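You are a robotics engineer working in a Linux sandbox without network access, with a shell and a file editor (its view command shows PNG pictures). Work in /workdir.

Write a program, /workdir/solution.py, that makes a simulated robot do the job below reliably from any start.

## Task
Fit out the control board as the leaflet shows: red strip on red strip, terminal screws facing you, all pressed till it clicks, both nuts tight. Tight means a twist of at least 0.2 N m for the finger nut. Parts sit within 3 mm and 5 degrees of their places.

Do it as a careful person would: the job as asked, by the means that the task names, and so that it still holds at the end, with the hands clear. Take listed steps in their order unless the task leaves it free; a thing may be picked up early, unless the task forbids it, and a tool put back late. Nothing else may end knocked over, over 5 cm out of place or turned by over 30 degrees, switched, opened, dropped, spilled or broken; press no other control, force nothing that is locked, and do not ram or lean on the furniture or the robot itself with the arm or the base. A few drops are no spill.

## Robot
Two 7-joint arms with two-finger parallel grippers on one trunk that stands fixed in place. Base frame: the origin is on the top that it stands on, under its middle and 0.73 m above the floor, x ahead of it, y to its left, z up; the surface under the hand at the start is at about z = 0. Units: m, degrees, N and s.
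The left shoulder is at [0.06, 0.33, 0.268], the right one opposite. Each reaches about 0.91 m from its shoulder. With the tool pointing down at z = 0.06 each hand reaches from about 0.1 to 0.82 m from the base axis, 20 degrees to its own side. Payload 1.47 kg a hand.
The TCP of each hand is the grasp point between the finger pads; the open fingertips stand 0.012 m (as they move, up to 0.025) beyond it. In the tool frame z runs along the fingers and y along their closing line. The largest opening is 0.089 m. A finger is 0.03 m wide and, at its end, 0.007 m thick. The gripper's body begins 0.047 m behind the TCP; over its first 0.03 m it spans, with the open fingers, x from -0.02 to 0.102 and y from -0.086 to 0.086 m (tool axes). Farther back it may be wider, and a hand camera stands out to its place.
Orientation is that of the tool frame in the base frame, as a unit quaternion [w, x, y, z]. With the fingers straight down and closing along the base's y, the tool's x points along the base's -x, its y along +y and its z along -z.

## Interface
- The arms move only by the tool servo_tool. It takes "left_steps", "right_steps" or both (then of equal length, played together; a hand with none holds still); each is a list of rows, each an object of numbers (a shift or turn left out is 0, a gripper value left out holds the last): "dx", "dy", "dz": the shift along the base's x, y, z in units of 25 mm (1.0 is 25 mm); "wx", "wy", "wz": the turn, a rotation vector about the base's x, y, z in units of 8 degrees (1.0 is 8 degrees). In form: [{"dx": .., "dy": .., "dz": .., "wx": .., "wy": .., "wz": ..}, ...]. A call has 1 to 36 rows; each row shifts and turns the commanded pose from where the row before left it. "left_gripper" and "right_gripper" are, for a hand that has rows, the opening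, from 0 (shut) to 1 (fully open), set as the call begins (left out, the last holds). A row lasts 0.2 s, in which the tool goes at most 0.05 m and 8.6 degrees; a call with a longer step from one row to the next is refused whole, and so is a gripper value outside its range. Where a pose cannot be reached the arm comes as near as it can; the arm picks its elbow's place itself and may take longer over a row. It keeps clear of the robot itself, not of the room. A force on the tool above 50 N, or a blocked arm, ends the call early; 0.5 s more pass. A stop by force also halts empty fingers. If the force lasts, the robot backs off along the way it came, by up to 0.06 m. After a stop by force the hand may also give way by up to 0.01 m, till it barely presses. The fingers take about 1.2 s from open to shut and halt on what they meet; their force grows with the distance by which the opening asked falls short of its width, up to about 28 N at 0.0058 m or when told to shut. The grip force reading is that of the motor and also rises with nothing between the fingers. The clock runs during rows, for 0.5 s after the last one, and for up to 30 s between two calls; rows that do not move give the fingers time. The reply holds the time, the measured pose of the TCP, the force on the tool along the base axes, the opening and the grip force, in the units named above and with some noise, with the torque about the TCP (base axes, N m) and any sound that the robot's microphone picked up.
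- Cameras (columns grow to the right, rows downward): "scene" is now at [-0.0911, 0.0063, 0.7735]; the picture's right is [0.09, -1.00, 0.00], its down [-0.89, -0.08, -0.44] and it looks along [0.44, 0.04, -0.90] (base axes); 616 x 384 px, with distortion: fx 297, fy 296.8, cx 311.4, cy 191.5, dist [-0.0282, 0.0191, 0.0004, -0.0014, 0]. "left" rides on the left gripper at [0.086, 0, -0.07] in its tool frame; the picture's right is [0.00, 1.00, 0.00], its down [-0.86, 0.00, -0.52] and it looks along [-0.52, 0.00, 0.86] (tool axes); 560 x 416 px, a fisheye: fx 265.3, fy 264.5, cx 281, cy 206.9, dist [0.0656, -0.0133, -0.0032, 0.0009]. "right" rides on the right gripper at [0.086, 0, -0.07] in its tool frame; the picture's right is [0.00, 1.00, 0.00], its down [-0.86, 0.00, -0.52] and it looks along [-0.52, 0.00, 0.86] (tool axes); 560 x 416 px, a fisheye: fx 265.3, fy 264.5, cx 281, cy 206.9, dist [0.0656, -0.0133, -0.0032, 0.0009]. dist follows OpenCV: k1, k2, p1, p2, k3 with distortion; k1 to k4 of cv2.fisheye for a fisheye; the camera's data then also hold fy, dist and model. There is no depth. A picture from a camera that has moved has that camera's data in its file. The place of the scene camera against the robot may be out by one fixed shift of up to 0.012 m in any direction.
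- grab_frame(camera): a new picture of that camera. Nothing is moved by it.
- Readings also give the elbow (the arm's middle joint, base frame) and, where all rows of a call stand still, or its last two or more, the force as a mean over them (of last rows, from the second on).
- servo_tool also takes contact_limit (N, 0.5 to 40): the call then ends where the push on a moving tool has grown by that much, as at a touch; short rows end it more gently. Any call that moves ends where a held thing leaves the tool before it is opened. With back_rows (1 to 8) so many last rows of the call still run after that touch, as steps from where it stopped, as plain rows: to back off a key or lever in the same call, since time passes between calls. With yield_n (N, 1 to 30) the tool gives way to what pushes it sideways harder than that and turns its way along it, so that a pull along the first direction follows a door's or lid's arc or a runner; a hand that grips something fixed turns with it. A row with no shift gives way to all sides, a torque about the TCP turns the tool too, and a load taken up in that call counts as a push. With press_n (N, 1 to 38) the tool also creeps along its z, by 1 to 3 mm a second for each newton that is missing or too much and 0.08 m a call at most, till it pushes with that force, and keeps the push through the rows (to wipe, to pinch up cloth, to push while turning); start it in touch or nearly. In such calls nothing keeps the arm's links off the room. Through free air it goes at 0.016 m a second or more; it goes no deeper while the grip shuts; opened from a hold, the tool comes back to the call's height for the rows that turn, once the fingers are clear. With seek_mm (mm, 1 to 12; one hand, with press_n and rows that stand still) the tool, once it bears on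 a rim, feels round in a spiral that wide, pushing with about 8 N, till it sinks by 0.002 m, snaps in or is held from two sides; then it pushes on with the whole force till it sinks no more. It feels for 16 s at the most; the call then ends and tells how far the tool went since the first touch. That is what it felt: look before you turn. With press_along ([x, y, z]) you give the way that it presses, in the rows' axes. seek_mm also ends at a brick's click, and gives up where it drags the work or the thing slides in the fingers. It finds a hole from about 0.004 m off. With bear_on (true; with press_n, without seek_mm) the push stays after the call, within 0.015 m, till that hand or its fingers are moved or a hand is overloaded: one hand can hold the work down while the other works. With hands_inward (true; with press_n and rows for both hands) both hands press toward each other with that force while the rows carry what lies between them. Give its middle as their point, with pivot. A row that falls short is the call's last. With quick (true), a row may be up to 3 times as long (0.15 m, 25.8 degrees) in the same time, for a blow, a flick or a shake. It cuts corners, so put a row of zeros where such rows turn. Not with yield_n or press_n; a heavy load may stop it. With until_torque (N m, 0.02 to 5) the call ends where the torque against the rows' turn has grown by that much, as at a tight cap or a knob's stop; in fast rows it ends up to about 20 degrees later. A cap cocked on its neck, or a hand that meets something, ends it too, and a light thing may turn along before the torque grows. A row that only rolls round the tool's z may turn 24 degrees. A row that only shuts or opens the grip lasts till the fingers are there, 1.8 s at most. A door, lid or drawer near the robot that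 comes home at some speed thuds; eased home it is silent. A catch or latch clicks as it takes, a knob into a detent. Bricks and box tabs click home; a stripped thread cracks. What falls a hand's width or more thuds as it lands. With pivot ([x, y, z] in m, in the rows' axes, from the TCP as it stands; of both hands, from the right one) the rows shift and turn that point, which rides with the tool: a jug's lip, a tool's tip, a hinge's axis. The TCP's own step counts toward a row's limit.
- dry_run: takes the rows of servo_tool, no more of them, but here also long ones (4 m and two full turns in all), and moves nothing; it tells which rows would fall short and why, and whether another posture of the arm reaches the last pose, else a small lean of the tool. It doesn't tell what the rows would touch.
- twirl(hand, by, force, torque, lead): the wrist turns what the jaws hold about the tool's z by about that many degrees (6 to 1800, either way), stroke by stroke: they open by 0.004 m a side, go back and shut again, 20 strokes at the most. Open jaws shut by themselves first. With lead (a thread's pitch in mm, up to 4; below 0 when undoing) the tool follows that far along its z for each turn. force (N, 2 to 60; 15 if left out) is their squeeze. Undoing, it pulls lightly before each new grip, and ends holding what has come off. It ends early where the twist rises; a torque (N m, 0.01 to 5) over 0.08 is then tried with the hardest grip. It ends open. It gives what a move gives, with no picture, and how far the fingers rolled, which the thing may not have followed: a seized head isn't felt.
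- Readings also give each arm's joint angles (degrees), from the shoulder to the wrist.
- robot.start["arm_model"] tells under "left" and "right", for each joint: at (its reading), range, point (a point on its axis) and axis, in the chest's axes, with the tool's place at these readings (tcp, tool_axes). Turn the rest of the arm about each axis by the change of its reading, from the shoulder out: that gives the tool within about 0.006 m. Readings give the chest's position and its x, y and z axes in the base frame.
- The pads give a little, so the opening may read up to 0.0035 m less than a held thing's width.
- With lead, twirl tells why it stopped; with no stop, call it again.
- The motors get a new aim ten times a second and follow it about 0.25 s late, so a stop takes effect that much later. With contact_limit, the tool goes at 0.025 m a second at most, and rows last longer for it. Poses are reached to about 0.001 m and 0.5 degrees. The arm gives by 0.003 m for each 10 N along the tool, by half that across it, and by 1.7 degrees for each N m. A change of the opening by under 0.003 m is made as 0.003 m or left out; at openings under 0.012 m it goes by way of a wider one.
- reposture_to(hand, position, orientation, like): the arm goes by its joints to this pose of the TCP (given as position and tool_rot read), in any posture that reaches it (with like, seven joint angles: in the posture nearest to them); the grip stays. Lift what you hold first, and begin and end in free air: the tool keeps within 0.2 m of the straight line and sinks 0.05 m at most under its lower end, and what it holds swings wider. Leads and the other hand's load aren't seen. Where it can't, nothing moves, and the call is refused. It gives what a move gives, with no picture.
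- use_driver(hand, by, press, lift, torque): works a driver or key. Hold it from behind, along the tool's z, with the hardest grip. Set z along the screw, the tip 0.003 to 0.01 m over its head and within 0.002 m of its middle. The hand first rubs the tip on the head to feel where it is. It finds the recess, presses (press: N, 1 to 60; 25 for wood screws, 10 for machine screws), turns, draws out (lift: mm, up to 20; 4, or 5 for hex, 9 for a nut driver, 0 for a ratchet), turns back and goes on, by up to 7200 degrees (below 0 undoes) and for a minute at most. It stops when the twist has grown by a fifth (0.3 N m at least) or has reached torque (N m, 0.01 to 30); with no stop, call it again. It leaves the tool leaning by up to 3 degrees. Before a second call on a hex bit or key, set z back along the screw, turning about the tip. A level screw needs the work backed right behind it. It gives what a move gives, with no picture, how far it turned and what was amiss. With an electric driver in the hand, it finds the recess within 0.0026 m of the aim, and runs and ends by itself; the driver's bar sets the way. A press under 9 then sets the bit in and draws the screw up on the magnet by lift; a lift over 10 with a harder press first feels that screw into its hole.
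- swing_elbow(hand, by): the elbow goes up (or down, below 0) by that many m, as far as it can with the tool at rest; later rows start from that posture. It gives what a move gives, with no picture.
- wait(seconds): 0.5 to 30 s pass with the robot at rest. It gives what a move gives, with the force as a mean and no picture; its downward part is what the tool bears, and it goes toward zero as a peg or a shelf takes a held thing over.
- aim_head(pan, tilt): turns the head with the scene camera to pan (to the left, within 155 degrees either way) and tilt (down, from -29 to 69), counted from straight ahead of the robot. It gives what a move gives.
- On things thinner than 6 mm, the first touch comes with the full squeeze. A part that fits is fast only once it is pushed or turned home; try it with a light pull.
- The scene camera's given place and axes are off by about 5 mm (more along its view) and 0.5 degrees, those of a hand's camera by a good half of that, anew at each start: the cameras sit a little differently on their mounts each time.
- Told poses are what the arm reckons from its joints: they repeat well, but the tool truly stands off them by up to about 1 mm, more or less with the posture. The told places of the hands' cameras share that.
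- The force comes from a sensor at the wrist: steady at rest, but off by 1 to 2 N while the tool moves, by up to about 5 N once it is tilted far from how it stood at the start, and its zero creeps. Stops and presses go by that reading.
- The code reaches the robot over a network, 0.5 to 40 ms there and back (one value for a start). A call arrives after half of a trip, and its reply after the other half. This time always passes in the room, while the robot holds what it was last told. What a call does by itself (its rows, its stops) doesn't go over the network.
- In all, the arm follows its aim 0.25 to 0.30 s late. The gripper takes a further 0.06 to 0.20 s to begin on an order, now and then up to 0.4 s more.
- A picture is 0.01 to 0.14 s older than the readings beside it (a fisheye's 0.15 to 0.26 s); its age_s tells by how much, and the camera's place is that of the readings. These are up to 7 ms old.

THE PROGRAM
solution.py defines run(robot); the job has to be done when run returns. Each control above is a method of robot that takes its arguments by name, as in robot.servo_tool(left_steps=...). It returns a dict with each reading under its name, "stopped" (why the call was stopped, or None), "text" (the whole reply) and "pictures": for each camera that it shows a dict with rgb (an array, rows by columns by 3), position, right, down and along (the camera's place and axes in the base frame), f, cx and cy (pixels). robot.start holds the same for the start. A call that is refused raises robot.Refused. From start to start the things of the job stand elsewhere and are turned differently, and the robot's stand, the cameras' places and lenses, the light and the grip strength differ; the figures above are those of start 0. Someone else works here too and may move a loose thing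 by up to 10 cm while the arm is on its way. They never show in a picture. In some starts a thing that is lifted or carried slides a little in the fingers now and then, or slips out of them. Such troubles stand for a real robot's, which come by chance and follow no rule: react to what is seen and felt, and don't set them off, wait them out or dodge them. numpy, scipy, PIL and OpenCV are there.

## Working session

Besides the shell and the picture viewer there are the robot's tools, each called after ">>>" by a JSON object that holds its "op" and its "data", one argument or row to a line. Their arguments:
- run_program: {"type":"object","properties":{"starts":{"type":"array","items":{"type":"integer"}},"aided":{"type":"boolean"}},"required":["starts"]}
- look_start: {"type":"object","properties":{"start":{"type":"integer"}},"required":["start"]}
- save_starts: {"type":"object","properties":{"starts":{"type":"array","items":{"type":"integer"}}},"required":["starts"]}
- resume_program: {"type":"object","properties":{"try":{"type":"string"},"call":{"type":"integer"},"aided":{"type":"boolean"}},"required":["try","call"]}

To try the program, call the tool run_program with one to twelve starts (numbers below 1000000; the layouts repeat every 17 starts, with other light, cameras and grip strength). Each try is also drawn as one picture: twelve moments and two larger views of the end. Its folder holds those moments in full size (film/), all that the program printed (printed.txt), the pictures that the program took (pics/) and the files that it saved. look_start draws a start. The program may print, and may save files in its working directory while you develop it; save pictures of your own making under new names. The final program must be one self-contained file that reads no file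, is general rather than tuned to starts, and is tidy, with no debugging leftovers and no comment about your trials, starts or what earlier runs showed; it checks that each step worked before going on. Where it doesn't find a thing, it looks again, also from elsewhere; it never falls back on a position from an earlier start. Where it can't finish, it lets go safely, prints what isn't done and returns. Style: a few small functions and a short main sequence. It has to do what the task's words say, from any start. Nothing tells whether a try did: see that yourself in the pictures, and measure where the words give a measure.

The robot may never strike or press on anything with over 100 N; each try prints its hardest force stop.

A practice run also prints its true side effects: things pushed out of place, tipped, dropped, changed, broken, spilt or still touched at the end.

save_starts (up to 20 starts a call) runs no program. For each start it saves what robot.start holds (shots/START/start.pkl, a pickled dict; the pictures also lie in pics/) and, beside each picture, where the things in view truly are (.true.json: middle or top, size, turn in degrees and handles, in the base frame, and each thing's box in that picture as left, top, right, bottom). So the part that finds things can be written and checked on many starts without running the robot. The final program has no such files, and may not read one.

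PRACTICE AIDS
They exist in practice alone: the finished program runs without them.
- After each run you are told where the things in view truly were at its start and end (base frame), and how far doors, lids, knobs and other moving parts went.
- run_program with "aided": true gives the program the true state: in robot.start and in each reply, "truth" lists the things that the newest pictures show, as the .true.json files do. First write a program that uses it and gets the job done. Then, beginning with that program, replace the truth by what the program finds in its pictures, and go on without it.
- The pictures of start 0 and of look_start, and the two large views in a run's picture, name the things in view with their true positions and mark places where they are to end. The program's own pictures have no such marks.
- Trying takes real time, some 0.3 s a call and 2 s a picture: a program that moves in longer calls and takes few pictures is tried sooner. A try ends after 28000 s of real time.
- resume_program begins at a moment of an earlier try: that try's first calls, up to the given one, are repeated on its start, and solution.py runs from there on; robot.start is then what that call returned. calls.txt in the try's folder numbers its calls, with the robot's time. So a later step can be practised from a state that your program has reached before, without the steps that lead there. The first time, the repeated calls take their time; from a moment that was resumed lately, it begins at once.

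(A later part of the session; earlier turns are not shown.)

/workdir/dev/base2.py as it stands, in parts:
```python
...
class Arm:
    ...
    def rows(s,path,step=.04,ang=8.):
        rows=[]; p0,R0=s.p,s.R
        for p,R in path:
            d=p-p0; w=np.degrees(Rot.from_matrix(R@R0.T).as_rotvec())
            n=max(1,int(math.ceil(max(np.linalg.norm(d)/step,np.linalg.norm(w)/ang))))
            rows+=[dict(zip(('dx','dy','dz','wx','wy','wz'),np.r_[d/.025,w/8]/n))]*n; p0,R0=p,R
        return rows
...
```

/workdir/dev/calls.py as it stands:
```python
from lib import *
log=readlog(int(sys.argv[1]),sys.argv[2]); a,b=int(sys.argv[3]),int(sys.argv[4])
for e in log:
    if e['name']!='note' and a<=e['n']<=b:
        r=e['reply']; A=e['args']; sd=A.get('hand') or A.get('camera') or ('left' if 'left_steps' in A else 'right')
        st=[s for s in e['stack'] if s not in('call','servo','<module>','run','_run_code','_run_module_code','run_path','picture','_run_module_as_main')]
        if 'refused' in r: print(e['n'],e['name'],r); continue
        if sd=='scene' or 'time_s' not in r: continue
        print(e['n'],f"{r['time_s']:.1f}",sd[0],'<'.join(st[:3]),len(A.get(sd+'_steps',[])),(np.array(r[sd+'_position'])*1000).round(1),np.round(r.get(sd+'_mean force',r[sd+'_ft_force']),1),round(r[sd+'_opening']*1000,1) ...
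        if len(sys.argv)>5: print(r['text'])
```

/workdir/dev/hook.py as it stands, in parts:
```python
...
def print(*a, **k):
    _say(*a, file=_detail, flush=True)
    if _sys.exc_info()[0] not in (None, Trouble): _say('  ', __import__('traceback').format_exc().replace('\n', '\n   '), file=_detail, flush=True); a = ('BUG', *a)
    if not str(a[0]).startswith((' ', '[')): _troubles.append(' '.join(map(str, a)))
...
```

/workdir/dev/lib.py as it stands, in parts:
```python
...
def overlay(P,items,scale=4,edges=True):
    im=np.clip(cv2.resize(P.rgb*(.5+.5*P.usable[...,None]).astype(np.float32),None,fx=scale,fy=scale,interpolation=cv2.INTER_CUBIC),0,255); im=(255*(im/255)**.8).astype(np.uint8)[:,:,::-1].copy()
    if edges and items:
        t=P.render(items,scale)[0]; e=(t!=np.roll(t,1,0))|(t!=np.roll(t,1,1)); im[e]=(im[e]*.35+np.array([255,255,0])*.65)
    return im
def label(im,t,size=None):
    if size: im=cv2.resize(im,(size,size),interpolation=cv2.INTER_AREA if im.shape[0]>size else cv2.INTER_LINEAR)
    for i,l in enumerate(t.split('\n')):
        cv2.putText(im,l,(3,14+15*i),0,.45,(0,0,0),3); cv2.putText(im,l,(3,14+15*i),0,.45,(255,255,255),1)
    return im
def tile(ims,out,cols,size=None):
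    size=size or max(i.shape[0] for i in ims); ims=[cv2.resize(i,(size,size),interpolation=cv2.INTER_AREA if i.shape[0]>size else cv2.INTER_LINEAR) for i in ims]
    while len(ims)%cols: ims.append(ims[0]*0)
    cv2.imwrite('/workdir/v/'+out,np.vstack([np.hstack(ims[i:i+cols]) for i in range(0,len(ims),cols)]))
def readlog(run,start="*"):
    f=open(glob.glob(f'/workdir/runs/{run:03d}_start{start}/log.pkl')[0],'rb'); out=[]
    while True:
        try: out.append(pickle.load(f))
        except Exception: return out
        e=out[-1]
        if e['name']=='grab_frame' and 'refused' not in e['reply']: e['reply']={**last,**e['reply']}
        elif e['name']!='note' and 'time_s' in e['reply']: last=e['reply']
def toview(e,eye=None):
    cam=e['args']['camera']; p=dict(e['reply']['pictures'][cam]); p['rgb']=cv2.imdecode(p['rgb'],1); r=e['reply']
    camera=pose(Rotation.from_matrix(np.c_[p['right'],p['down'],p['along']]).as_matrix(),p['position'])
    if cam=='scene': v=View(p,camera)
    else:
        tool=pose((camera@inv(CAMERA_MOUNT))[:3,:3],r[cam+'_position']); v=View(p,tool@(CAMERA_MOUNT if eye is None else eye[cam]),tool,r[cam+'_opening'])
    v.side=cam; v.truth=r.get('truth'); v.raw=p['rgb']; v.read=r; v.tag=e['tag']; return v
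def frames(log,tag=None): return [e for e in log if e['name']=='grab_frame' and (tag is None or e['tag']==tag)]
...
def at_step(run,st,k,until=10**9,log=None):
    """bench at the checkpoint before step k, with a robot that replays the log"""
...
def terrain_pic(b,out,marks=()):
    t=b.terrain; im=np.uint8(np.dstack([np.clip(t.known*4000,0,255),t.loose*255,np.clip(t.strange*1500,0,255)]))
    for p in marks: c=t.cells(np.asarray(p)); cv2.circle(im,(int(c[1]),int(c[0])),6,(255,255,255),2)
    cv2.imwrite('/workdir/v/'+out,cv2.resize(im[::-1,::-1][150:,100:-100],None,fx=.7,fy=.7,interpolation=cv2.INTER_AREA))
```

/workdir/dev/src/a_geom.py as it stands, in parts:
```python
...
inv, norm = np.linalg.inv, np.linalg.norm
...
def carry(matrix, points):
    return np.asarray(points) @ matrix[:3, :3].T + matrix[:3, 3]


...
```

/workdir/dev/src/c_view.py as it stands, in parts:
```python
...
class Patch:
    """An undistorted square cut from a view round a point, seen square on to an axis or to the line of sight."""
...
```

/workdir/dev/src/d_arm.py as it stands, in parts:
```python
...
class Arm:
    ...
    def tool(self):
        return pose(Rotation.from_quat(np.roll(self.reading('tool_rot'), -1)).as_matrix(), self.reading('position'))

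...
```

```bash
cd /workdir/dev; sed -n '/\[s4\]/,$p' ../runs/022_start20/detail.txt | cut -c1-150 | head -48; echo; sed -n '/\[s9\]/,$p' ../runs/022_start32/detail.txt | cut -c1-150 | head -44;  sed '/\[s9\]/,$d' ../runs/022_start32/detail.txt | grep -v '^ \|^\[' | cut -c1-150
```

```text
[s4] call 391 t=670 real=1107 cpu=124
   study 394 gold driver [ 269. -396.    7.] views 1 [('gold d', 437, 0.68), ('gold d', 394, 0.58), ('gold d', 235, 0.62)]
   take 398 gold driver [ 269. -394.    7.] right move pitch -22
   study 418 gold driver [295. 315.   7.] views 1 [('gold d', 426, 0.72), ('gold d', 383, 0.61), ('gold d', 317, 0.71)]
   take 424 gold driver [295. 314.   8.] right pass pitch 12
   gauge 438 right [-0.6  0.3 -0.2 -0.6 -0.9 -0.5]
   gauge 445 left [ 0.6 -0.  -1.2 -0.   1.   0. ]
   track 450 [-0.3  0.2 -0.1] match 0.78
   enter 450 left ok pecks 1 [ 0.7 -0.1  2.3] tool[0.7 0.1] F[ 0. -0. -1.] o10.0
   finish 453 ok calls 3 [ 0.5 -0.1  0.7] tool[0.5 0.1] F[ 2. -3.  2.] o10.0
[s5] call 459 t=800 real=1318 cpu=147
   study 462 gold driver [ 301. -338.    7.] views 1 [('gold d', 378, 0.62), ('gold d', 290, 0.45), ('gold d', 168, 0.57)]
   take 466 gold driver [ 303. -337.    8.] right pass pitch -22
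gold driver: the right hand was stopped: stopped (right hand): the held thing left the tool; the commanded pose is now the measured one
   study 513 gold driver [ 130. -249.    7.] views 1 [('20 A f', 567, 0.85), ('20 A f', 401, 0.76), ('gold d', 351, 0.7)]
   study 517 gold driver [ 619. -431.    7.] views 1 []
   study 556 gold driver [ 130. -249.    7.] views 1 [('20 A f', 550, 0.88), ('20 A f', 393, 0.77), ('gold d', 342, 0.7)]
   study 560 gold driver [ 614. -433.    7.] views 1 []
   study 565 gold driver [136. -48.   7.] views 1 [('pillar', 364, 0.85), ('pillar', 87, 0.63), ('pillar', 87, 0.63)]
   study 573 gold driver [358. 100.  10.] views 1 [('pillar', 346, 0.83), ('pillar', 206, 0.68), ('pillar', 206, 0.68)]
   study 612 gold driver [ 131. -248.    7.] views 1 [('20 A f', 521, 0.87), ('20 A f', 391, 0.77), ('gold d', 331, 0.71)]
   study 620 gold driver [ 612. -434.   10.] views 3 [('gold d', 2518, 0.48), ('gold d', 2420, 0.46), ('gold d', 1711, 0.37)]
gold driver: no hand can get hold of the gold driver
   study 659 gold driver [ 130. -248.    7.] views 1 [('20 A f', 537, 0.88), ('20 A f', 391, 0.77), ('gold d', 350, 0.7)]
   study 664 gold driver [135. -48.   7.] views 1 [('pillar', 377, 0.86), ('pillar', 77, 0.62), ('pillar', 77, 0.62)]
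   study 671 gold driver [357. 100.  10.] views 1 [('pillar', 356, 0.83), ('pillar', 199, 0.67), ('pillar', 199, 0.67)]
   study 676 gold driver [ 620. -420.   10.] views 1 []
   study 717 gold driver [ 615. -433.   10.] views 2 [('gold d', 1569, 0.47), ('gold d', 1524, 0.48), ('gold d', 1115, 0.37)]
gold driver: no hand can get hold of the gold driver
   study 756 gold driver [ 133. -246.    7.] views 1 [('20 A f', 559, 0.88), ('20 A f', 384, 0.78), ('gold d', 336, 0.71)]
   study 760 gold driver [ 617. -431.    7.] views 1 []
   study 798 gold driver [ 136. -250.   12.] views 1 [('20 A f', 556, 0.87), ('20 A f', 393, 0.77), ('gold d', 348, 0.7)]
   study 801 gold driver [136. -48.   7.] views 1 [('pillar', 383, 0.87), ('pillar', 81, 0.63), ('pillar', 81, 0.63)]
   study 808 gold driver [356.  98.  12.] views 1 [('pillar', 354, 0.85), ('pillar', 202, 0.69), ('pillar', 202, 0.69)]
   study 844 gold driver [ 127. -248.    7.] views 1 [('20 A f', 527, 0.88), ('20 A f', 386, 0.76), ('gold d', 349, 0.7)]
   study 851 gold driver [355.  98.   7.] views 1 [('pillar', 401, 0.83), ('pillar', 209, 0.67), ('pillar', 208, 0.67)]
   study 856 gold driver [134. -48.   7.] views 1 [('pillar', 399, 0.81), ('pillar', 229, 0.69), ('pillar', 229, 0.69)]
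   study 892 gold driver [ 135. -245.    7.] views 1 [('20 A f', 563, 0.88), ('20 A f', 392, 0.77), ('gold d', 326, 0.7)]
   study 896 gold driver [ 611. -432.   10.] views 1 [('gold d', 773, 0.52), ('gold d', 745, 0.44), ('gold d', 448, 0.41)]
gold driver: no hand can get hold of the gold driver
   study 933 gold driver [ 133. -244.    7.] views 1 [('20 A f', 531, 0.87), ('20 A f', 385, 0.76), ('gold d', 339, 0.71)]
   study 936 gold driver [137. -48.   7.] views 1 [('pillar', 388, 0.87), ('pillar', 84, 0.63), ('pillar', 84, 0.63)]
   study 943 gold driver [359.  98.  10.] views 1 [('pillar', 361, 0.85), ('pillar', 204, 0.69), ('pillar', 204, 0.69)]
   study 984 gold driver [ 130. -244.    7.] views 1 [('20 A f', 540, 0.87), ('20 A f', 396, 0.77), ('gold d', 343, 0.7)]
   study 987 gold driver [136. -50.   7.] views 1 [('pillar', 371, 0.87), ('pillar', 72, 0.63), ('pillar', 72, 0.63)]
   study 994 gold driver [353.  99.   7.] views 1 [('pillar', 378, 0.84), ('pillar', 202, 0.67), ('pillar', 202, 0.67)]
   study 1037 gold driver [ 613. -432.    7.] views 3 [('gold d', 2194, 0.46), ('gold d', 2188, 0.48), ('gold d', 1594, 0.39)]
gold driver: no hand can get hold of the gold driver

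[s9] call 1414 t=2584 real=4001 cpu=623
   study 1418 20 A fuse [ 351. -325.    2.] views 1 [('20 A f', 461, 0.83), ('20 A f', 257, 0.63), ('20 A f', 198, 0.62)]
   take 1422 20 A fuse [ 350. -325.    2.] right pass pitch 0
20 A fuse: the right hand was stopped: stopped (right hand): the held thing left the tool; the commanded pose is now the measured one
   study 1467 20 A fuse [ 457. -204.    2.] views 1 [('20 A f', 542, 0.85), ('20 A f', 406, 0.73), ('gold d', 337, 0.64)]
   take 1471 20 A fuse [ 458. -204.    2.] left move pitch 0
   study 1484 20 A fuse [ 295. -150.    2.] views 1 [('20 A f', 454, 0.85), ('20 A f', 306, 0.78), ('20 A f', 237, 0.68)]
   take 1487 20 A fuse [ 295. -150.    3.] left pass pitch 0
   gauge 1499 left [-0.   0.1  1.3 -0.7  2.4  0.4]
   gauge 1506 right [-0.5 -0.   0.5 -0.   0.3 -0. ]
   track 1513 [-0.1 -0.2  0.1] match 0.74
   enter 1513 right FAIL pecks 0 [ 0.4  0.3 28.2] tool[ 0.2 -0.2] F[ 0. -2. -1.] o0.0
20 A fuse: something is in the way of the 20 A fuse
   study 1555 20 A fuse [354.  37.  13.] views 2 [('20 A f', 879, 0.63), ('20 A f', 689, 0.43), ('20 A f', 681, 0.39)]
20 A fuse: the 20 A fuse is no longer where it was seen
   study 1595 20 A fuse [355.  37.  13.] views 1 [('20 A f', 593, 0.66), ('20 A f', 483, 0.58), ('20 A f', 451, 0.48)]
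20 A fuse: the 20 A fuse is no longer where it was seen
   study 1635 20 A fuse [352.  43.  13.] views 1 [('20 A f', 469, 0.64), ('20 A f', 361, 0.46), ('20 A f', 339, 0.47)]
20 A fuse: the 20 A fuse is no longer where it was seen
   study 1675 20 A fuse [353.  38.  13.] views 1 []
   study 1708 20 A fuse [353.  43.  13.] views 1 []
   study 1741 20 A fuse [353.  43.  13.] views 1 [('20 A f', 473, 0.43), ('20 A f', 443, 0.48), ('20 A f', 436, 0.39)]
20 A fuse: the 20 A fuse is no longer where it was seen
   study 1782 20 A fuse [353.  43.  13.] views 1 []
   study 1818 20 A fuse [353.  39.  20.] views 1 []
   study 1857 20 A fuse [353.  43.  13.] views 2 []
20 A fuse: no loose 20 A fuse is to be found
   study 1894 20 A fuse [355.  38.  13.] views 1 [('20 A f', 480, 0.65), ('20 A f', 348, 0.47), ('20 A f', 338, 0.5)]
20 A fuse: the 20 A fuse is no longer where it was seen
   study 1934 20 A fuse [355.  38.  13.] views 1 [('20 A f', 530, 0.64), ('20 A f', 411, 0.52), ('20 A f', 399, 0.49)]
20 A fuse: the 20 A fuse is no longer where it was seen
   study 1974 20 A fuse [355.  37.  13.] views 1 []
   study 2010 20 A fuse [352.  43.  20.] views 2 [('20 A f', 940, 0.6), ('20 A f', 740, 0.42), ('20 A f', 716, 0.37)]
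20 A fuse: the 20 A fuse is no longer where it was seen
   study 2050 20 A fuse [352.  37.  13.] views 1 []
   study 2088 20 A fuse [355.  37.  13.] views 1 [('20 A f', 510, 0.66), ('20 A f', 378, 0.47), ('20 A f', 368, 0.5)]
20 A fuse: the 20 A fuse is no longer where it was seen
   study 2128 20 A fuse [352.  43.  13.] views 1 []
   study 2165 20 A fuse [352.  43.  13.] views 1 []
   study 2204 20 A fuse [352.  42.  13.] views 1 [('20 A f', 500, 0.65), ('20 A f', 369, 0.55), ('20 A f', 335, 0.48)]
20 A fuse: the 20 A fuse is no longer where it was seen
   study 2244 20 A fuse [355.  37.  13.] views 1 []
   study 2271 20 A fuse [353.  43.  13.] views 1 [('20 A f', 328, 0.5), ('20 A f', 220, 0.4), ('20 A f', 211, 0.48)]
20 A fuse: the 20 A fuse is no longer where it was seen
blue driver: too little of the blue driver stands out of the fingers
blue driver: the right hand was stopped: stopped (right hand): the held thing left the tool; the commanded pose is now the measured one
blue driver: no loose blue driver is to be found
blue driver: no loose blue driver is to be found
blue driver: the blue driver is no longer where it was seen
blue driver: the blue driver does not go into its place
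gold driver: the left hand was stopped: stopped (left hand): the held thing left the tool; the commanded pose is now the measured one
10 A fuse: the left hand was stopped: stopped (left hand): the held thing left the tool; the commanded pose is now the measured one
```

View /workdir/runs/022_start20/film.png

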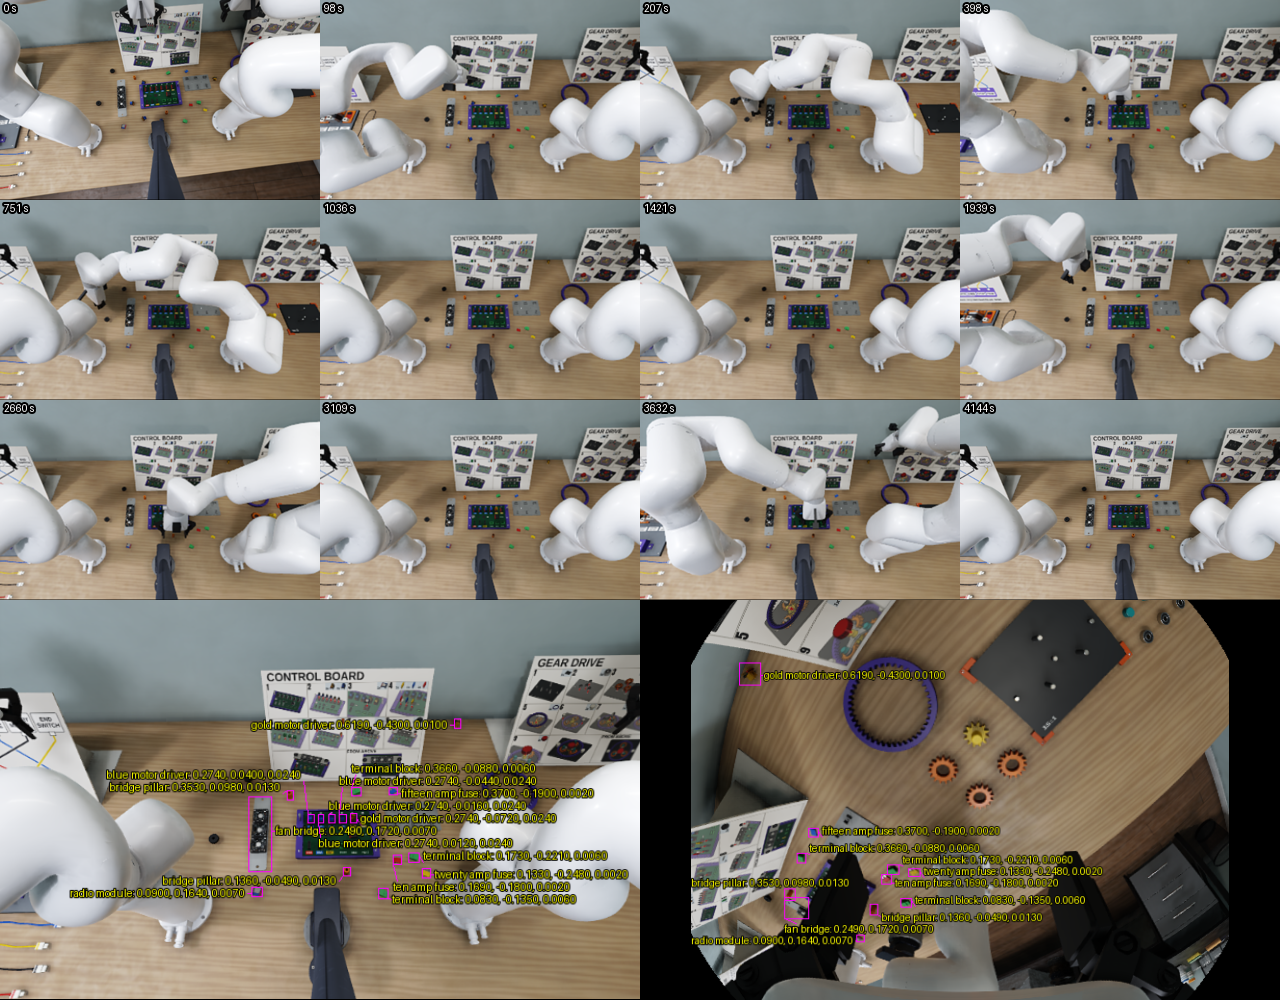

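```bash
cd /workdir/dev; export OMP_NUM_THREADS=1 OPENBLAS_NUM_THREADS=1; python3 calls.py 22 20 466 476 | cut -c1-170; cat > drops.py <<'E'
from lib import *
# every loss of a held part: in which call, where the hand was, where the part was found
for folder in sorted(f for r in sys.argv[1:] for f in glob.glob(f'/workdir/runs/{int(r):03d}_start*')):
    run,st=int(folder.split('/')[-1][:3]),int(folder.split('start')[-1]); log=[e for e in readlog(run,st) if e['name']!='note' and 'time_s' in e['reply'] and e['name']!='grab_frame']
    last={}
    for i in range(1,len(log)):
        e,p=log[i],log[i-1]; r,q=e['reply'],p['reply']
        for sd in('left','right'):
            if q[sd+'_grip_force']>8 and q[sd+'_opening']>.002 and r[sd+'_opening']<.002 and e['name']!='twirl' or ('left the tool' in (r.get('stopped') or '') and sd in r['stopped']):
                if last.get(sd,-9)>i-3: continue
                last[sd]=i
                stk=[s for s in e['stack'] if s in('take','hand_over','line_up','set_down','enter','press_home','slide_home','gauge','swing_to','feel_to','glide')]
                t0=max(k for k in range(i) if 'squeeze' in log[k]['stack'])
                print(run,st,e['n'],sd[0],'<'.join(stk),'w',round(q[sd+'_opening']*1000,1),'dt %.1f'%(r['time_s']-q['time_s']),'held %.0f'%(r['time_s']-log[t0]['reply']['time_s']),np.round(np.array(q[sd+'_position'])*1000).astype(int),np.round(np.array(r[sd+'_position'])*1000).astype(int),[l[6:30] for l in r['text'].splitlines() if l.startswith('heard')])
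E
python3 drops.py 18 20 22
```

```text
466 815.9 r look<aim<fetch 0 [ 325.4 -339.3   69.5] [-0.2  1.1  0.8] 55.6  
467 819.6 r move<glide<take 3 [ 325.3 -339.2   57.9] [0.1 1.3 0.7] 25.7  
468 821.8 r move<feel_to<take 8 [ 325.5 -339.4   30. ] [-0.2  1.2  0.8] 25.7  
469 823.2 r set_opening<squeeze<take 1 [ 325.5 -339.4   30. ] [-0.3  1.2  0.7] 20.4  
470 824.6 r move<take<take 4 [ 325.7 -339.5   39. ] [-0.2  1.2  0.8] 20.4  
471 826.0 r move<glide<take 4 [ 324.9 -339.3   74.9] [-0.1  1.1  0.9] 20.4  
472 829.8 r move<glide<travel 9 [ 324.8 -339.1  325.5] [-0.3  1.3  0.8] 19.2  
473 830.4 r swing_to<travel<hand_over 0 [ 324.9 -339.2  325.4] [-0.3  1.2  0.7] 0.0 stopped (right hand): the held thing lef 
474 831.9 r empty_hands<persist<g 0 [ 324.9 -339.1  325.4] [-0.2  1.3  0.7] 0.0  
475 833.6 r swing_to<travel<park 0 [ 269.7 -580.8  330.4] [0.1 1.  0.7] 0.0  
476 835.5 l swing_to<travel<survey 0 [300.2 100.3 250.2] [ 0.6 -0.2 -0.6] 16.0  
18 0 485 l swing_to<line_up w 88.8 dt 1.7 held 7 [270 580 331] [270 580 330] []
18 0 485 r swing_to<line_up w 5.2 dt 1.7 held 7 [332 180 187] [304 142 103] []
18 0 681 l swing_to<hand_over w 15.2 dt 4.0 held 5 [ 200 -238   73] [ 258 -222   83] []
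18 5 128 l swing_to<hand_over w 16.0 dt 1.3 held 3 [270 580 330] [270 580 330] []
18 5 128 r swing_to<hand_over w 19.9 dt 1.3 held 3 [169  59  74] [169  59  74] []
18 5 311 l glide<take<take w 88.7 dt 1.6 held 2 [271 580 330] [271 580 330] []
18 5 311 r glide<take<take w 20.3 dt 1.6 held 2 [272 163  26] [272 162  70] []
18 5 521 l glide<take<take w 88.7 dt 1.5 held 2 [270 580 330] [270 580 330] []
18 5 521 r glide<take<take w 20.3 dt 1.5 held 2 [281 181  32] [281 180  77] []
18 5 702 l swing_to<hand_over w 88.7 dt 4.4 held 6 [270 580 330] [271 579 330] [' thud']
18 5 702 r swing_to<hand_over w 18.4 dt 4.4 held 6 [185 137  71] [286 149 123] [' thud']
20 11 793 l swing_to<hand_over w 14.0 dt 1.6 held 3 [ 263 -152   70] [ 263 -153   71] []
20 12 313 l  w 10.0 dt 1.6 held 25 [ 324 -143   54] [ 324 -143   76] []
20 12 591 l swing_to<hand_over w 10.8 dt 2.3 held 12 [271 579 330] [271 580 330] []
20 12 591 r swing_to<hand_over w 18.4 dt 2.3 held 12 [ 386 -494   70] [ 348 -108  102] []
20 12 672 l swing_to<set_down w 88.8 dt 2.0 held 7 [270 581 330] [270 581 330] []
20 12 672 r swing_to<set_down w 18.0 dt 2.0 held 7 [120 -52  75] [276 244  76] []
20 13 393 l glide<take<take w 88.8 dt 0.7 held 1 [270 580 330] [270 580 330] []
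20 13 393 r glide<take<take w 18.4 dt 0.7 held 1 [ 170 -326   31] [ 168 -326   43] []
20 14 186 l swing_to<swing_to<line_up w 88.7 dt 1.2 held 14 [271 580 330] [270 581 330] []
20 14 186 r swing_to<swing_to<line_up w 10.1 dt 1.2 held 14 [ 352 -109   94] [368 -57 104] []
20 14 632 l swing_to<hand_over w 18.4 dt 1.1 held 12 [ 230 -203   68] [ 233 -203   70] []
20 6 211 l feel_to<enter w 88.4 dt 1.7 held 16 [271 579 330] [271 579 330] []
20 6 211 r feel_to<enter w 10.1 dt 1.7 held 16 [374  33 102] [374  33  82] []
20 6 561 l swing_to<line_up w 5.2 dt 1.4 held 10 [398 259 123] [358 215  97] []
20 6 691 l swing_to<hand_over w 18.4 dt 0.8 held 28 [ 412 -193  138] [ 421 -187  140] [' thud']
20 6 924 l swing_to<line_up w 88.7 dt 1.8 held 5 [398 245 176] [398 244 176] [' thud']
20 6 924 r swing_to<line_up w 12.4 dt 1.8 held 5 [378 167 219] [352 105 168] [' thud']
20 7 458 l take<take w 18.9 dt 1.4 held 2 [ 35 572  30] [ 35 571  50] []
20 8 374 l take<take w 88.8 dt 1.9 held 50 [271 580 330] [271 580 330] []
20 8 374 r take<take w 30.8 dt 1.9 held 50 [431  75  26] [432  75  29] []
22 18 514 l take<take w 30.8 dt 1.5 held 64 [ 394 -191   31] [ 393 -190   28] []
22 20 473 l swing_to<hand_over w 16.0 dt 0.6 held 7 [273 -71  93] [273 -71  93] [' thud']
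22 20 473 r swing_to<hand_over w 19.2 dt 0.6 held 7 [ 325 -339  326] [ 325 -339  325] [' thud']
22 27 206 l swing_to<hand_over w 20.3 dt 0.9 held 14 [ 337 -270  104] [ 334 -270  107] []
22 27 337 l swing_to<hand_over w 20.3 dt 2.7 held 5 [150  39  70] [200 -53 108] []
22 27 774 l glide<set_down w 15.0 dt 1.0 held 18 [ 257 -281  324] [ 257 -281  249] [' thud']
22 30 579 l take<take w 10.8 dt 0.9 held 1 [ 303 -105   92] [ 304 -105   92] []
22 30 579 r take<take w 18.0 dt 0.9 held 1 [ 277 -405   31] [ 276 -406   36] []
22 30 671 l swing_to<hand_over w 88.3 dt 0.8 held 31 [271 580 330] [271 580 330] [' thud']
22 30 671 r swing_to<hand_over w 18.4 dt 0.8 held 31 [424 178 190] [422 190 191] [' thud']
22 30 840 l swing_to<hand_over w 10.8 dt 2.6 held 10 [271 579 330] [270 580 330] [' thud']
22 30 840 r swing_to<hand_over w 15.1 dt 2.6 held 10 [ 404 -317  263] [449 -52 266] [' thud']
22 31 793 l feel_to<enter w 88.8 dt 1.8 held 15 [270 580 330] [270 580 330] []
22 31 793 r feel_to<enter w 5.3 dt 1.8 held 15 [305  91 102] [304  92  81] []
22 31 1174 l swing_to<line_up w 88.4 dt 3.5 held 14 [271 580 330] [271 580 330] []
22 31 1174 r swing_to<line_up w 15.1 dt 3.5 held 14 [ 325 -192  108] [ 301 -125   76] []
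22 32 205 l swing_to<line_up w 88.8 dt 3.7 held 12 [270 579 330] [270 579 330] []
22 32 205 r swing_to<line_up w 10.0 dt 3.7 held 12 [ 280 -240  135] [374  62 102] []
22 32 1086 l swing_to<hand_over w 20.4 dt 3.6 held 6 [ 248 -205   74] [ 258 -208   76] []
22 32 1264 l swing_to<hand_over w 18.4 dt 2.0 held 7 [ 293 -148   86] [ 398 -146   80] []
22 32 1428 l swing_to<hand_over w 88.8 dt 3.3 held 6 [271 580 330] [271 580 330] []
22 32 1428 r swing_to<hand_over w 18.4 dt 3.3 held 6 [ 364 -324   70] [ 444 -160   95] []
22 32 1514 l feel_to<enter w 88.8 dt 1.9 held 18 [270 579 330] [270 579 330] []
22 32 1514 r feel_to<enter w 5.2 dt 1.9 held 18 [305  40 103] [305  40  79] []
```

```bash
cd /workdir/dev; export OMP_NUM_THREADS=1 OPENBLAS_NUM_THREADS=1; sed -n '/\[s0\]/,/\[s3\]/p' ../runs/022_start32/detail.txt | cut -c1-130 | grep -v 'track\|gauge' | head -60; cat > t_a.py <<'E'
from lib import *
log=readlog(22,32); b=at_step(22,32,9,log=log); eye={a.side:a.eye for a in b.arms}; ims=[]
for e in [e for e in frames(log) if 1548<e['n']<1680 and ('close_view' in e['stack'] or e['stack'][2]=='aim')][:8]:
    v=toview(e,eye); P=Patch(v,(.354,.04,.02),.028); ims.append(label(overlay(P,[],4),f"{e['n']} {e['stack'][2]}",300)); T=[t for t in v.truth if 'twenty' in t['name']]
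print(T)
tile(ims,'a.png',4,300)
E
python3 t_a.py
```

```text
[s0] call 71 t=117 real=202 cpu=23
   study 77 blue driver [ 397. -186.   11.] views 1 [('15 A f', 622, 0.9), ('15 A f', 439, 0.88), ('blue d', 367, 0.76)]
   study 84 blue driver [467. 105.   7.] views 1 [('blue d', 366, 0.64), ('blue d', 304, 0.47), ('gold d', 286, 0.44)]
   take 90 blue driver [467. 106.   7.] left move pitch -22
   study 103 blue driver [280. 315.   7.] views 1 [('blue d', 391, 0.66), ('blue d', 350, 0.55), ('blue d', 229, 0.58)]
   take 110 blue driver [279. 314.   7.] right pass pitch 0
   enter 134 left ok pecks 2 [-0.8  0.4  2.6] tool[-0.8 -0.4] F[0. 0. 1.] o10.0
   finish 140 ok calls 3 [-0.9  0.6 -0. ] tool[-0.9 -0.6] F[-1.  1.  4.] o10.0
[s1] call 145 t=263 real=441 cpu=49
   study 148 blue driver [421. -44.   7.] views 1 [('blue d', 518, 0.67), ('blue d', 468, 0.54), ('blue d', 373, 0.57)]
   take 153 blue driver [421. -45.   7.] left pass pitch -12
blue driver: too little of the blue driver stands out of the fingers
   study 174 blue driver [295. 375.   7.] views 1 [('blue d', 451, 0.72), ('blue d', 228, 0.61), ('radio ', 211, 0.61)]
   take 178 blue driver [295. 375.   8.] left pass pitch 12
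blue driver: the right hand was stopped: stopped (right hand): the held thing left the tool; the commanded pose is now the measure
   study 242 blue driver [318.  97.  22.] views 1 []
   study 245 blue driver [ 397. -185.   11.] views 1 [('15 A f', 553, 0.87), ('15 A f', 403, 0.87), ('blue d', 342, 0.77)]
   study 248 blue driver [147. -17.   7.] views 1 [('blue d', 496, 0.77), ('blue d', 438, 0.57), ('gold d', 411, 0.48)]
   take 255 blue driver [150. -16.   7.] left pass pitch -22
   enter 283 right ok pecks 1 [-0.   0.6  3.1] tool[-0.  -0.6] F[-0.  2.  0.] o10.0
   finish 286 ok calls 3 [0.5 0.8 0.4] tool[ 0.5 -0.8] F[1. 1. 2.] o10.0
[s2] call 291 t=522 real=884 cpu=99
   study 294 blue driver [ 289. -120.    7.] views 1 [('blue d', 477, 0.68), ('blue d', 425, 0.56), ('blue d', 257, 0.59)]
   take 298 blue driver [ 289. -119.    7.] right pass pitch 0
   enter 322 left ok pecks 1 [-0.7  0.1  2.9] tool[-0.7 -0. ] F[-0.  0.  0.] o10.0
   finish 325 ok calls 3 [-0.6 -0.  -0.1] tool[-0.6  0. ] F[ 2. -2.  2.] o10.0
[s3] call 330 t=588 real=989 cpu=111
[{'name': 'twenty amp fuse', 'centre': [0.354, 0.04, 0.02], 'size': [0.005, 0.019, 0.019], 'yaw': -86.0, 'tilt': 175, 'foot_top_z': [0.01, 0.03]}]
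```

View /workdir/v/a.png

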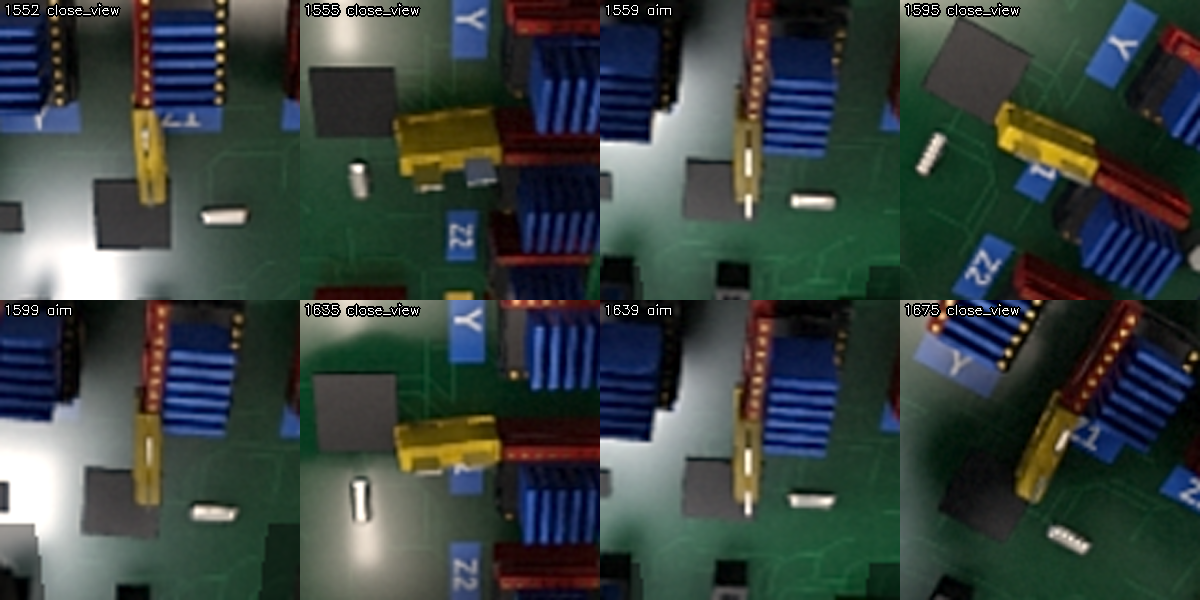

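```bash
cd /workdir/dev; export OMP_NUM_THREADS=1 OPENBLAS_NUM_THREADS=1; sed -n '/\[s3\]/,/\[s4\]/p' ../runs/022_start32/detail.txt | cut -c1-130 | grep -v 'track\|gauge' | head -60; cat > t_a.py <<'E'
from lib import *
log=readlog(22,32); b=at_step(22,32,3,log=log); eye={a.side:a.eye for a in b.arms}; ims=[]
for e in [e for e in frames(log) if 230<e['n']<1000 and ('close_view' in e['stack'] or e['stack'][2]=='aim')]:
    v=toview(e,eye); o=carry(v.tool,(.035,0,0)); pt=o-v.tool[:3,2]*(o[2]-.007)/v.tool[2,2]
    if norm(pt[:2]-(.318,.097))<.04:
        T=[t for t in v.truth if 'blue' in t['name'] and norm(np.array(t['centre'])[:2]-(.318,.097))<.03]; print(e['n'],T)
        P=Patch(v,T[0]['centre'] if T else (.318,.097,.022),.028); ims.append(label(overlay(P,[],4),f"{e['n']} {e['stack'][2]}",300))
tile(ims[:8],'a.png',4,300)
E
python3 t_a.py | tail -3
```

```text
[s3] call 330 t=588 real=989 cpu=111
   study 333 blue driver [456.   6.   7.] views 1 [('finger', 429, 0.83), ('finger', 376, 0.85), ('finger', 367, 0.82)]
   study 370 blue driver [ 397. -186.   11.] views 1 [('15 A f', 446, 0.82), ('15 A f', 374, 0.83), ('blue d', 305, 0.71)]
   study 378 blue driver [317.  96.  22.] views 1 []
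   study 381 blue driver [454.   7.  12.] views 1 [('finger', 585, 0.86), ('finger', 528, 0.85), ('finger', 526, 0.88)]
   study 384 blue driver [224. 190.  12.] views 1 []
   study 415 blue driver [321.  98.  18.] views 1 []
   study 418 blue driver [455.   5.   7.] views 1 [('finger', 498, 0.86), ('finger', 453, 0.85), ('finger', 445, 0.88)]
   study 423 blue driver [ 397. -185.   11.] views 1 [('15 A f', 541, 0.76), ('15 A f', 469, 0.76), ('radio ', 382, 0.6)]
   study 426 blue driver [201.  35.   7.] views 1 [('finger', 545, 0.85), ('finger', 461, 0.85), ('finger', 458, 0.83)]
   study 431 blue driver [221. 189.  12.] views 1 [('finger', 216, 0.49), ('finger', 211, 0.47), ('finger', 202, 0.48)]
   study 434 blue driver [324. 264.  12.] views 1 []
   study 468 blue driver [318.  95.  18.] views 1 []
   study 471 blue driver [457.   6.   7.] views 1 [('finger', 499, 0.86), ('finger', 444, 0.85), ('finger', 444, 0.88)]
   study 476 blue driver [ 396. -186.   11.] views 1 [('15 A f', 487, 0.83), ('15 A f', 432, 0.84), ('radio ', 319, 0.58)]
   study 481 blue driver [199.  36.  12.] views 1 [('finger', 625, 0.86), ('finger', 587, 0.84), ('finger', 579, 0.87)]
   study 484 blue driver [230. 198.  12.] views 1 [('finger', 283, 0.39), ('finger', 269, 0.4), ('finger', 266, 0.4)]
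   study 487 blue driver [221. 189.  12.] views 1 [('finger', 246, 0.38), ('finger', 245, 0.36), ('finger', 234, 0.36)]
   study 490 blue driver [169. 155.  12.] views 1 [('finger', 263, 0.36), ('finger', 260, 0.36)]
blue driver: no loose blue driver is to be found
   study 527 blue driver [316.  94.  18.] views 1 []
   study 530 blue driver [ 398. -186.   11.] views 1 [('15 A f', 445, 0.86), ('15 A f', 409, 0.86), ('radio ', 330, 0.69)]
   study 535 blue driver [455.   6.   7.] views 1 [('finger', 496, 0.86), ('finger', 453, 0.85), ('finger', 446, 0.88)]
   study 540 blue driver [203.  36.   7.] views 1 [('finger', 503, 0.82), ('finger', 430, 0.83), ('finger', 420, 0.79)]
   study 543 blue driver [226. 195.  12.] views 1 []
   study 546 blue driver [146. 143.  12.] views 1 []
   study 580 blue driver [456.   7.   7.] views 1 [('finger', 518, 0.89), ('finger', 470, 0.88), ('finger', 467, 0.91)]
   study 583 blue driver [ 391. -186.   11.] views 1 [('15 A f', 483, 0.87), ('15 A f', 331, 0.91), ('blue d', 301, 0.85)]
   study 586 blue driver [315.  94.  18.] views 1 []
   study 589 blue driver [243. 196.  12.] views 1 []
   study 594 blue driver [169. 152.  12.] views 1 [('finger', 298, 0.55), ('finger', 276, 0.5), ('finger', 269, 0.5)]
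   study 633 blue driver [ 392. -188.   11.] views 1 [('15 A f', 582, 0.84), ('15 A f', 465, 0.81), ('radio ', 349, 0.66)]
   study 641 blue driver [318.  96.  22.] views 1 []
   study 644 blue driver [219. 185.  12.] views 1 [('finger', 264, 0.5), ('finger', 264, 0.44), ('finger', 260, 0.42)]
   study 647 blue driver [228. 196.  12.] views 1 [('finger', 271, 0.41), ('finger', 261, 0.42)]
blue driver: no loose blue driver is to be found
   study 684 blue driver [318.  95.  18.] views 1 []
   study 687 blue driver [ 396. -185.   11.] views 1 [('15 A f', 543, 0.86), ('15 A f', 394, 0.88), ('blue d', 335, 0.77)]
   study 690 blue driver [202.  33.   7.] views 1 [('finger', 522, 0.83), ('finger', 442, 0.8), ('finger', 440, 0.84)]
   study 695 blue driver [454.   9.  12.] views 1 [('finger', 448, 0.84), ('finger', 399, 0.86), ('finger', 381, 0.83)]
   study 698 blue driver [328. 264.  12.] views 1 []
   study 701 blue driver [146. 142.  12.] views 1 []
   study 704 blue driver [231. 194.  12.] views 1 [('finger', 295, 0.52), ('finger', 283, 0.48), ('finger', 263, 0.49)]
   study 740 blue driver [318.  95.  18.] views 1 [('blue d', 475, 0.58), ('blue d', 386, 0.41), ('finger', 380, 0.51)]
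blue driver: the blue driver is no longer where it was seen
   study 790 blue driver [ 398. -186.   11.] views 1 [('15 A f', 621, 0.9), ('15 A f', 439, 0.88), ('blue d', 376, 0.77)]
   study 797 blue driver [455.   6.   7.] views 1 [('finger', 464, 0.84), ('finger', 455, 0.83), ('finger', 446, 0.84)]
   study 836 blue driver [ 397. -186.   11.] views 1 [('15 A f', 439, 0.83), ('15 A f', 373, 0.83), ('blue d', 305, 0.71)]
   study 841 blue driver [455.   6.   7.] views 1 [('finger', 488, 0.84), ('finger', 422, 0.86), ('finger', 408, 0.82)]
   study 844 blue driver [315.  94.  18.] views 1 []
   study 847 blue driver [201.  34.  12.] views 1 [('finger', 549, 0.84), ('finger', 461, 0.84), ('finger', 442, 0.82)]
   study 850 blue driver [205. 173.  12.] views 1 [('finger', 248, 0.52), ('finger', 242, 0.5), ('finger', 241, 0.49)]
   study 883 blue driver [320.  95.  22.] views 1 []
   study 886 blue driver [454.   7.   7.] views 1 [('finger', 573, 0.86), ('finger', 513, 0.88), ('finger', 512, 0.85)]
   study 891 blue driver [ 395. -188.   11.] views 1 [('15 A f', 521, 0.87), ('15 A f', 403, 0.87), ('blue d', 344, 0.75)]
   study 896 blue driver [200.  35.  12.] views 1 [('finger', 672, 0.86), ('finger', 626, 0.85), ('finger', 619, 0.85)]
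   study 899 blue driver [146. 141.  12.] views 1 []
   study 902 blue driver [170. 155.  12.] views 1 []
   study 935 blue driver [318.  96.  18.] views 1 [('blue d', 377, 0.36)]
   take 939 blue driver [319.  94.  18.] right pass pitch -12
883 [{'name': 'blue motor driver', 'centre': [0.319, 0.095, 0.022], 'size': [0.015, 0.02, 0.023], 'yaw': 26.0, 'tilt': 144, 'foot_top_z': [0.008, 0.036]}]
935 [{'name': 'blue motor driver', 'centre': [0.319, 0.095, 0.022], 'size': [0.015, 0.02, 0.023], 'yaw': 26.0, 'tilt': 144, 'foot_top_z': [0.008, 0.036]}]
939 [{'name': 'blue motor driver', 'centre': [0.319, 0.095, 0.022], 'size': [0.015, 0.02, 0.023], 'yaw': 26.0, 'tilt': 144, 'foot_top_z': [0.008, 0.036]}]
```

View /workdir/v/a.png

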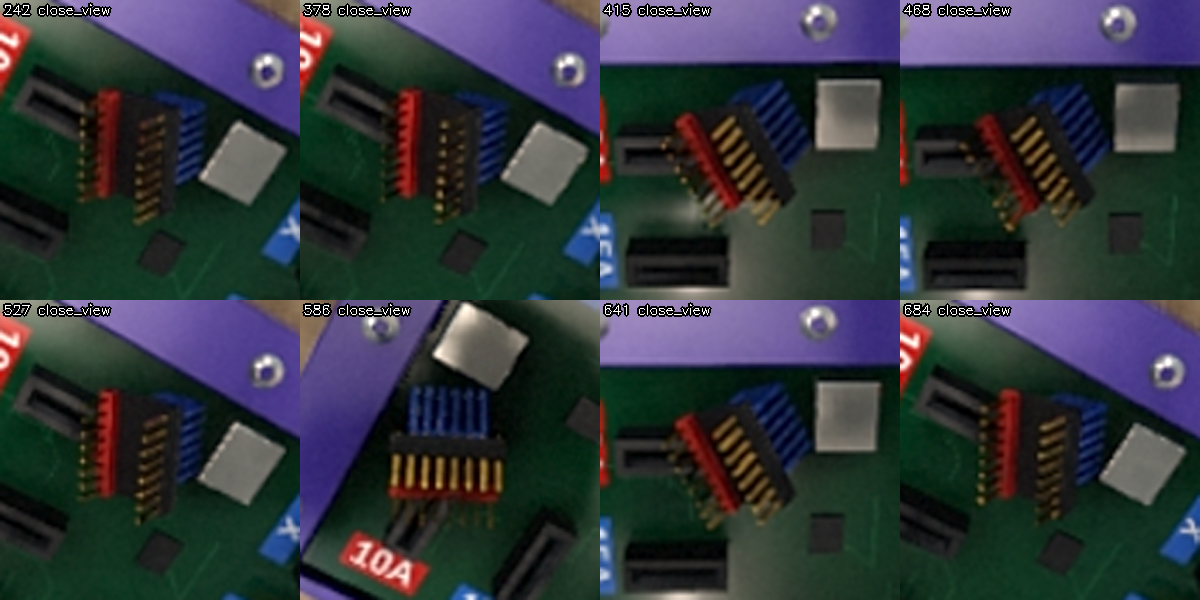

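```bash
cd /workdir/dev; export OMP_NUM_THREADS=1 OPENBLAS_NUM_THREADS=1; cat > carry.py <<'E'
from lib import *
import collections
H=collections.defaultdict(list); rows=[]; OB=collections.defaultdict(float); TT=collections.defaultdict(float)
for folder in sorted(f for r in sys.argv[1:] for f in glob.glob(f'/workdir/runs/{int(r):03d}_start*')):
    run,st=int(folder.split('/')[-1][:3]),int(folder.split('start')[-1]); log=[e for e in readlog(run,st) if e['name']!='note' and 'time_s' in e['reply'] and e['name']!='grab_frame']
    board=pickle.loads(zlib.decompress(open(f'{folder}/cp_s0.pkl','rb').read()))['board']
    for p,e in zip(log,log[1:]):
        r,q=e['reply'],p['reply']
        for sd in('left','right'):
            if q[sd+'_grip_force']>8 and q[sd+'_opening']>.002 and e['name']!='twirl' and (e['args'].get('hand')==sd or sd+'_steps' in e['args']):
                k=next((s for s in e['stack'] if s in('take','hand_over','line_up','set_down','enter','press_home','slide_home','screw_home')),'?'); dt=r['time_s']-q['time_s']
                a,b=np.array(q[sd+'_position']),np.array(r[sd+'_position']); z=(a[2]+b[2])/2
                H[k].append((z,dt)); L=np.linspace(a,b,9); TT[k]+=dt; OB[k]+=dt*np.mean((np.abs(L-board[:3,3])[:,:2]<(.09,.125)).all(1))
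                if e['name']=='reposture_to' and z>.17: rows.append((run,st,e['n'],k,sd[0],(a*1000).round(),(b*1000).round(),(np.array(r[sd+'_joint angles'])-q[sd+'_joint angles']).round()))
for k,v in H.items():
    v=np.array(v); print(k,round(v[:,1].sum()),'s; share over 0.12/0.17/0.25:',[round(v[v[:,0]>h,1].sum()/v[:,1].sum(),2) for h in(.12,.17,.25)],'over board',round(OB[k]/TT[k],2))
print(len(rows))
for r in rows[:28]: print(*r)
E
python3 carry.py 22
```

```text
take 564 s; share over 0.12/0.17/0.25: [np.float64(0.0), np.float64(0.0), np.float64(0.0)] over board 0.01
hand_over 876 s; share over 0.12/0.17/0.25: [np.float64(0.56), np.float64(0.26), np.float64(0.03)] over board 0.1
line_up 726 s; share over 0.12/0.17/0.25: [np.float64(0.49), np.float64(0.13), np.float64(0.03)] over board 0.67
enter 1294 s; share over 0.12/0.17/0.25: [np.float64(0.0), np.float64(0.0), np.float64(0.0)] over board 1.0
press_home 552 s; share over 0.12/0.17/0.25: [np.float64(0.0), np.float64(0.0), np.float64(0.0)] over board 1.0
? 187 s; share over 0.12/0.17/0.25: [np.float64(0.0), np.float64(0.0), np.float64(0.0)] over board 1.0
set_down 640 s; share over 0.12/0.17/0.25: [np.float64(0.09), np.float64(0.06), np.float64(0.02)] over board 0.08
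slide_home 104 s; share over 0.12/0.17/0.25: [np.float64(0.0), np.float64(0.0), np.float64(0.0)] over board 1.0
screw_home 66 s; share over 0.12/0.17/0.25: [np.float64(0.0), np.float64(0.0), np.float64(0.0)] over board 1.0
67
22 18 488 line_up r [ 386. -289.  183.] [306.  93. 183.] [ 76.  25.  -2. -30. -39. -11.  87.]
22 18 628 hand_over r [ 469. -312.  322.] [415. 196. 321.] [ 40.  39.   0. -38.  43.  -1. -44.]
22 18 687 line_up r [ 419. -241.  282.] [301.   7. 282.] [  70.  -20.   -0.    5.  -44.  -36. -199.]
22 18 798 set_down l [537. 239. 324.] [ 278. -160.  324.] [53.  4.  3. -4.  3. -7. 13.]
22 20 129 line_up l [378. 196. 352.] [304. 116. 306.] [ 33. -13.  -0.   1. -26. -18.  46.]
22 20 130 line_up l [304. 116. 306.] [274.  40. 351.] [ 37. -13.  -3.   1. -27. -18.  46.]
22 20 216 line_up l [319. 262. 221.] [297. 166. 169.] [ 44. -13.   1.  -0. -23. -26.  48.]
22 20 217 line_up l [297. 166. 169.] [274.  11. 221.] [ 37. -10.   0.  -0. -19. -22.  39.]
22 20 311 line_up l [334. 236. 222.] [274. -17. 222.] [ 81.  -0.  -1. -15. -48. -33.  90.]
22 20 362 line_up l [283. 264. 283.] [299. 175. 224.] [ 45.  -0.   1. -12. -22. -23.  46.]
22 20 363 line_up l [299. 175. 224.] [275. -45. 282.] [ 46.  -0.   1. -13. -22. -23.  46.]
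22 20 406 set_down r [ 265. -392.   74.] [ 330. -330.  328.] [ 16. -26.   2. -24.  -1.  28.  -3.]
22 20 407 set_down r [ 330. -330.  328.] [292. 318. 256.] [ 62.  83.   2. -79.  20.  -9. 102.]
22 20 431 hand_over r [287. 321. 193.] [ 330. -330.  328.] [-65. -87.  -4.  77.  -9.  13.  73.]
22 20 432 hand_over r [ 330. -330.  328.] [ 306. -186.  110.] [  2.  41.   2.   9.  36. -12.  73.]
22 26 93 hand_over l [443. -77. 254.] [367. 104. 186.] [-35.  -5.  -1.  28.  43.  15.  46.]
22 26 94 hand_over l [367. 104. 186.] [389. 167. 255.] [-28.  -4.  -2.  23.  35.  13.  38.]
22 26 255 hand_over l [ 109. -148.   71.] [330. 331. 328.] [-82. -57.  -2.  10.   1.  47.  83.]
22 26 256 hand_over l [330. 331. 328.] [ 351. -232.  159.] [ 53.  64.   2. -26.  69. -48. -79.]
22 26 447 hand_over l [188. -96. 251.] [339.  58. 210.] [-36.  13. -10.  -5.  27.  23.  71.]
22 26 448 hand_over l [339.  58. 210.] [442. 212. 250.] [-43.  11.   3.  -4.  23.  20.  64.]
22 26 593 hand_over r [ 378. -330.  191.] [392. 232. 191.] [ 48.  64.   3. -72.  31.   9. -34.]
22 26 635 hand_over l [ 378. -118.  264.] [444. 223. 264.] [-73. -23.  -2.  50.  73.  13. 154.]
22 26 675 hand_over l [ 283. -209.  254.] [347.  52. 212.] [-43. -18.  -3.  40.  38.   6.  33.]
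22 26 676 hand_over l [347.  52. 212.] [361. 186. 253.] [-38. -18.  -7.  41.  38.   4.  33.]
22 26 996 line_up r [ 451. -171.  229.] [ 330. -480.  328.] [-50. -24.  -2.   4.   1.  20.  63.]
22 26 997 line_up r [ 330. -480.  328.] [374.  20. 117.] [ 75.  42.   2.  -5.   0. -37. -13.]
22 26 1059 line_up l [521. 272. 261.] [374. -77. 260.] [ 44.  10.   1. -13.   0.   3.  42.]
```

```bash
cd /workdir/dev; export OMP_NUM_THREADS=1 OPENBLAS_NUM_THREADS=1; cat > t_a.py <<'E'
from lib import *
log=readlog(22,20); b=at_step(22,20,5,log=log); eye={a.side:a.eye for a in b.arms}; ims=[]
for e in [e for e in frames(log) if e['n'] in (517,560,614,617,620,717,896,1037)]:
    v=toview(e,eye); T=[t for t in v.truth if 'gold' in t['name'] and t['centre'][0]>.5]
    P=Patch(v,(.619,-.43,.01),.05); ims.append(label(overlay(P,[],4),f"{e['n']} {e['stack'][2]} {(v.camera[:3,3]*1000).round()}",300))
print(T, b.board[:3,3])
tile(ims,'a.png',4,300); terrain_pic(b,'b.png',[(.619,-.43,0)])
a,c=cv2.imread('/workdir/v/a.png'),cv2.imread('/workdir/v/b.png'); c=cv2.resize(c,(a.shape[1],a.shape[1]*c.shape[0]//c.shape[1])); cv2.imwrite('/workdir/v/a.png',np.vstack([a,c[100:]]))
E
python3 t_a.py | tail -3
```

```text
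[{'name': 'gold motor driver', 'centre': [0.619, -0.43, 0.01], 'size': [0.015, 0.02, 0.023], 'yaw': 75.0, 'tilt': 104, 'foot_top_z': [-0.003, 0.022]}] [ 0.24  -0.031  0.   ]
```

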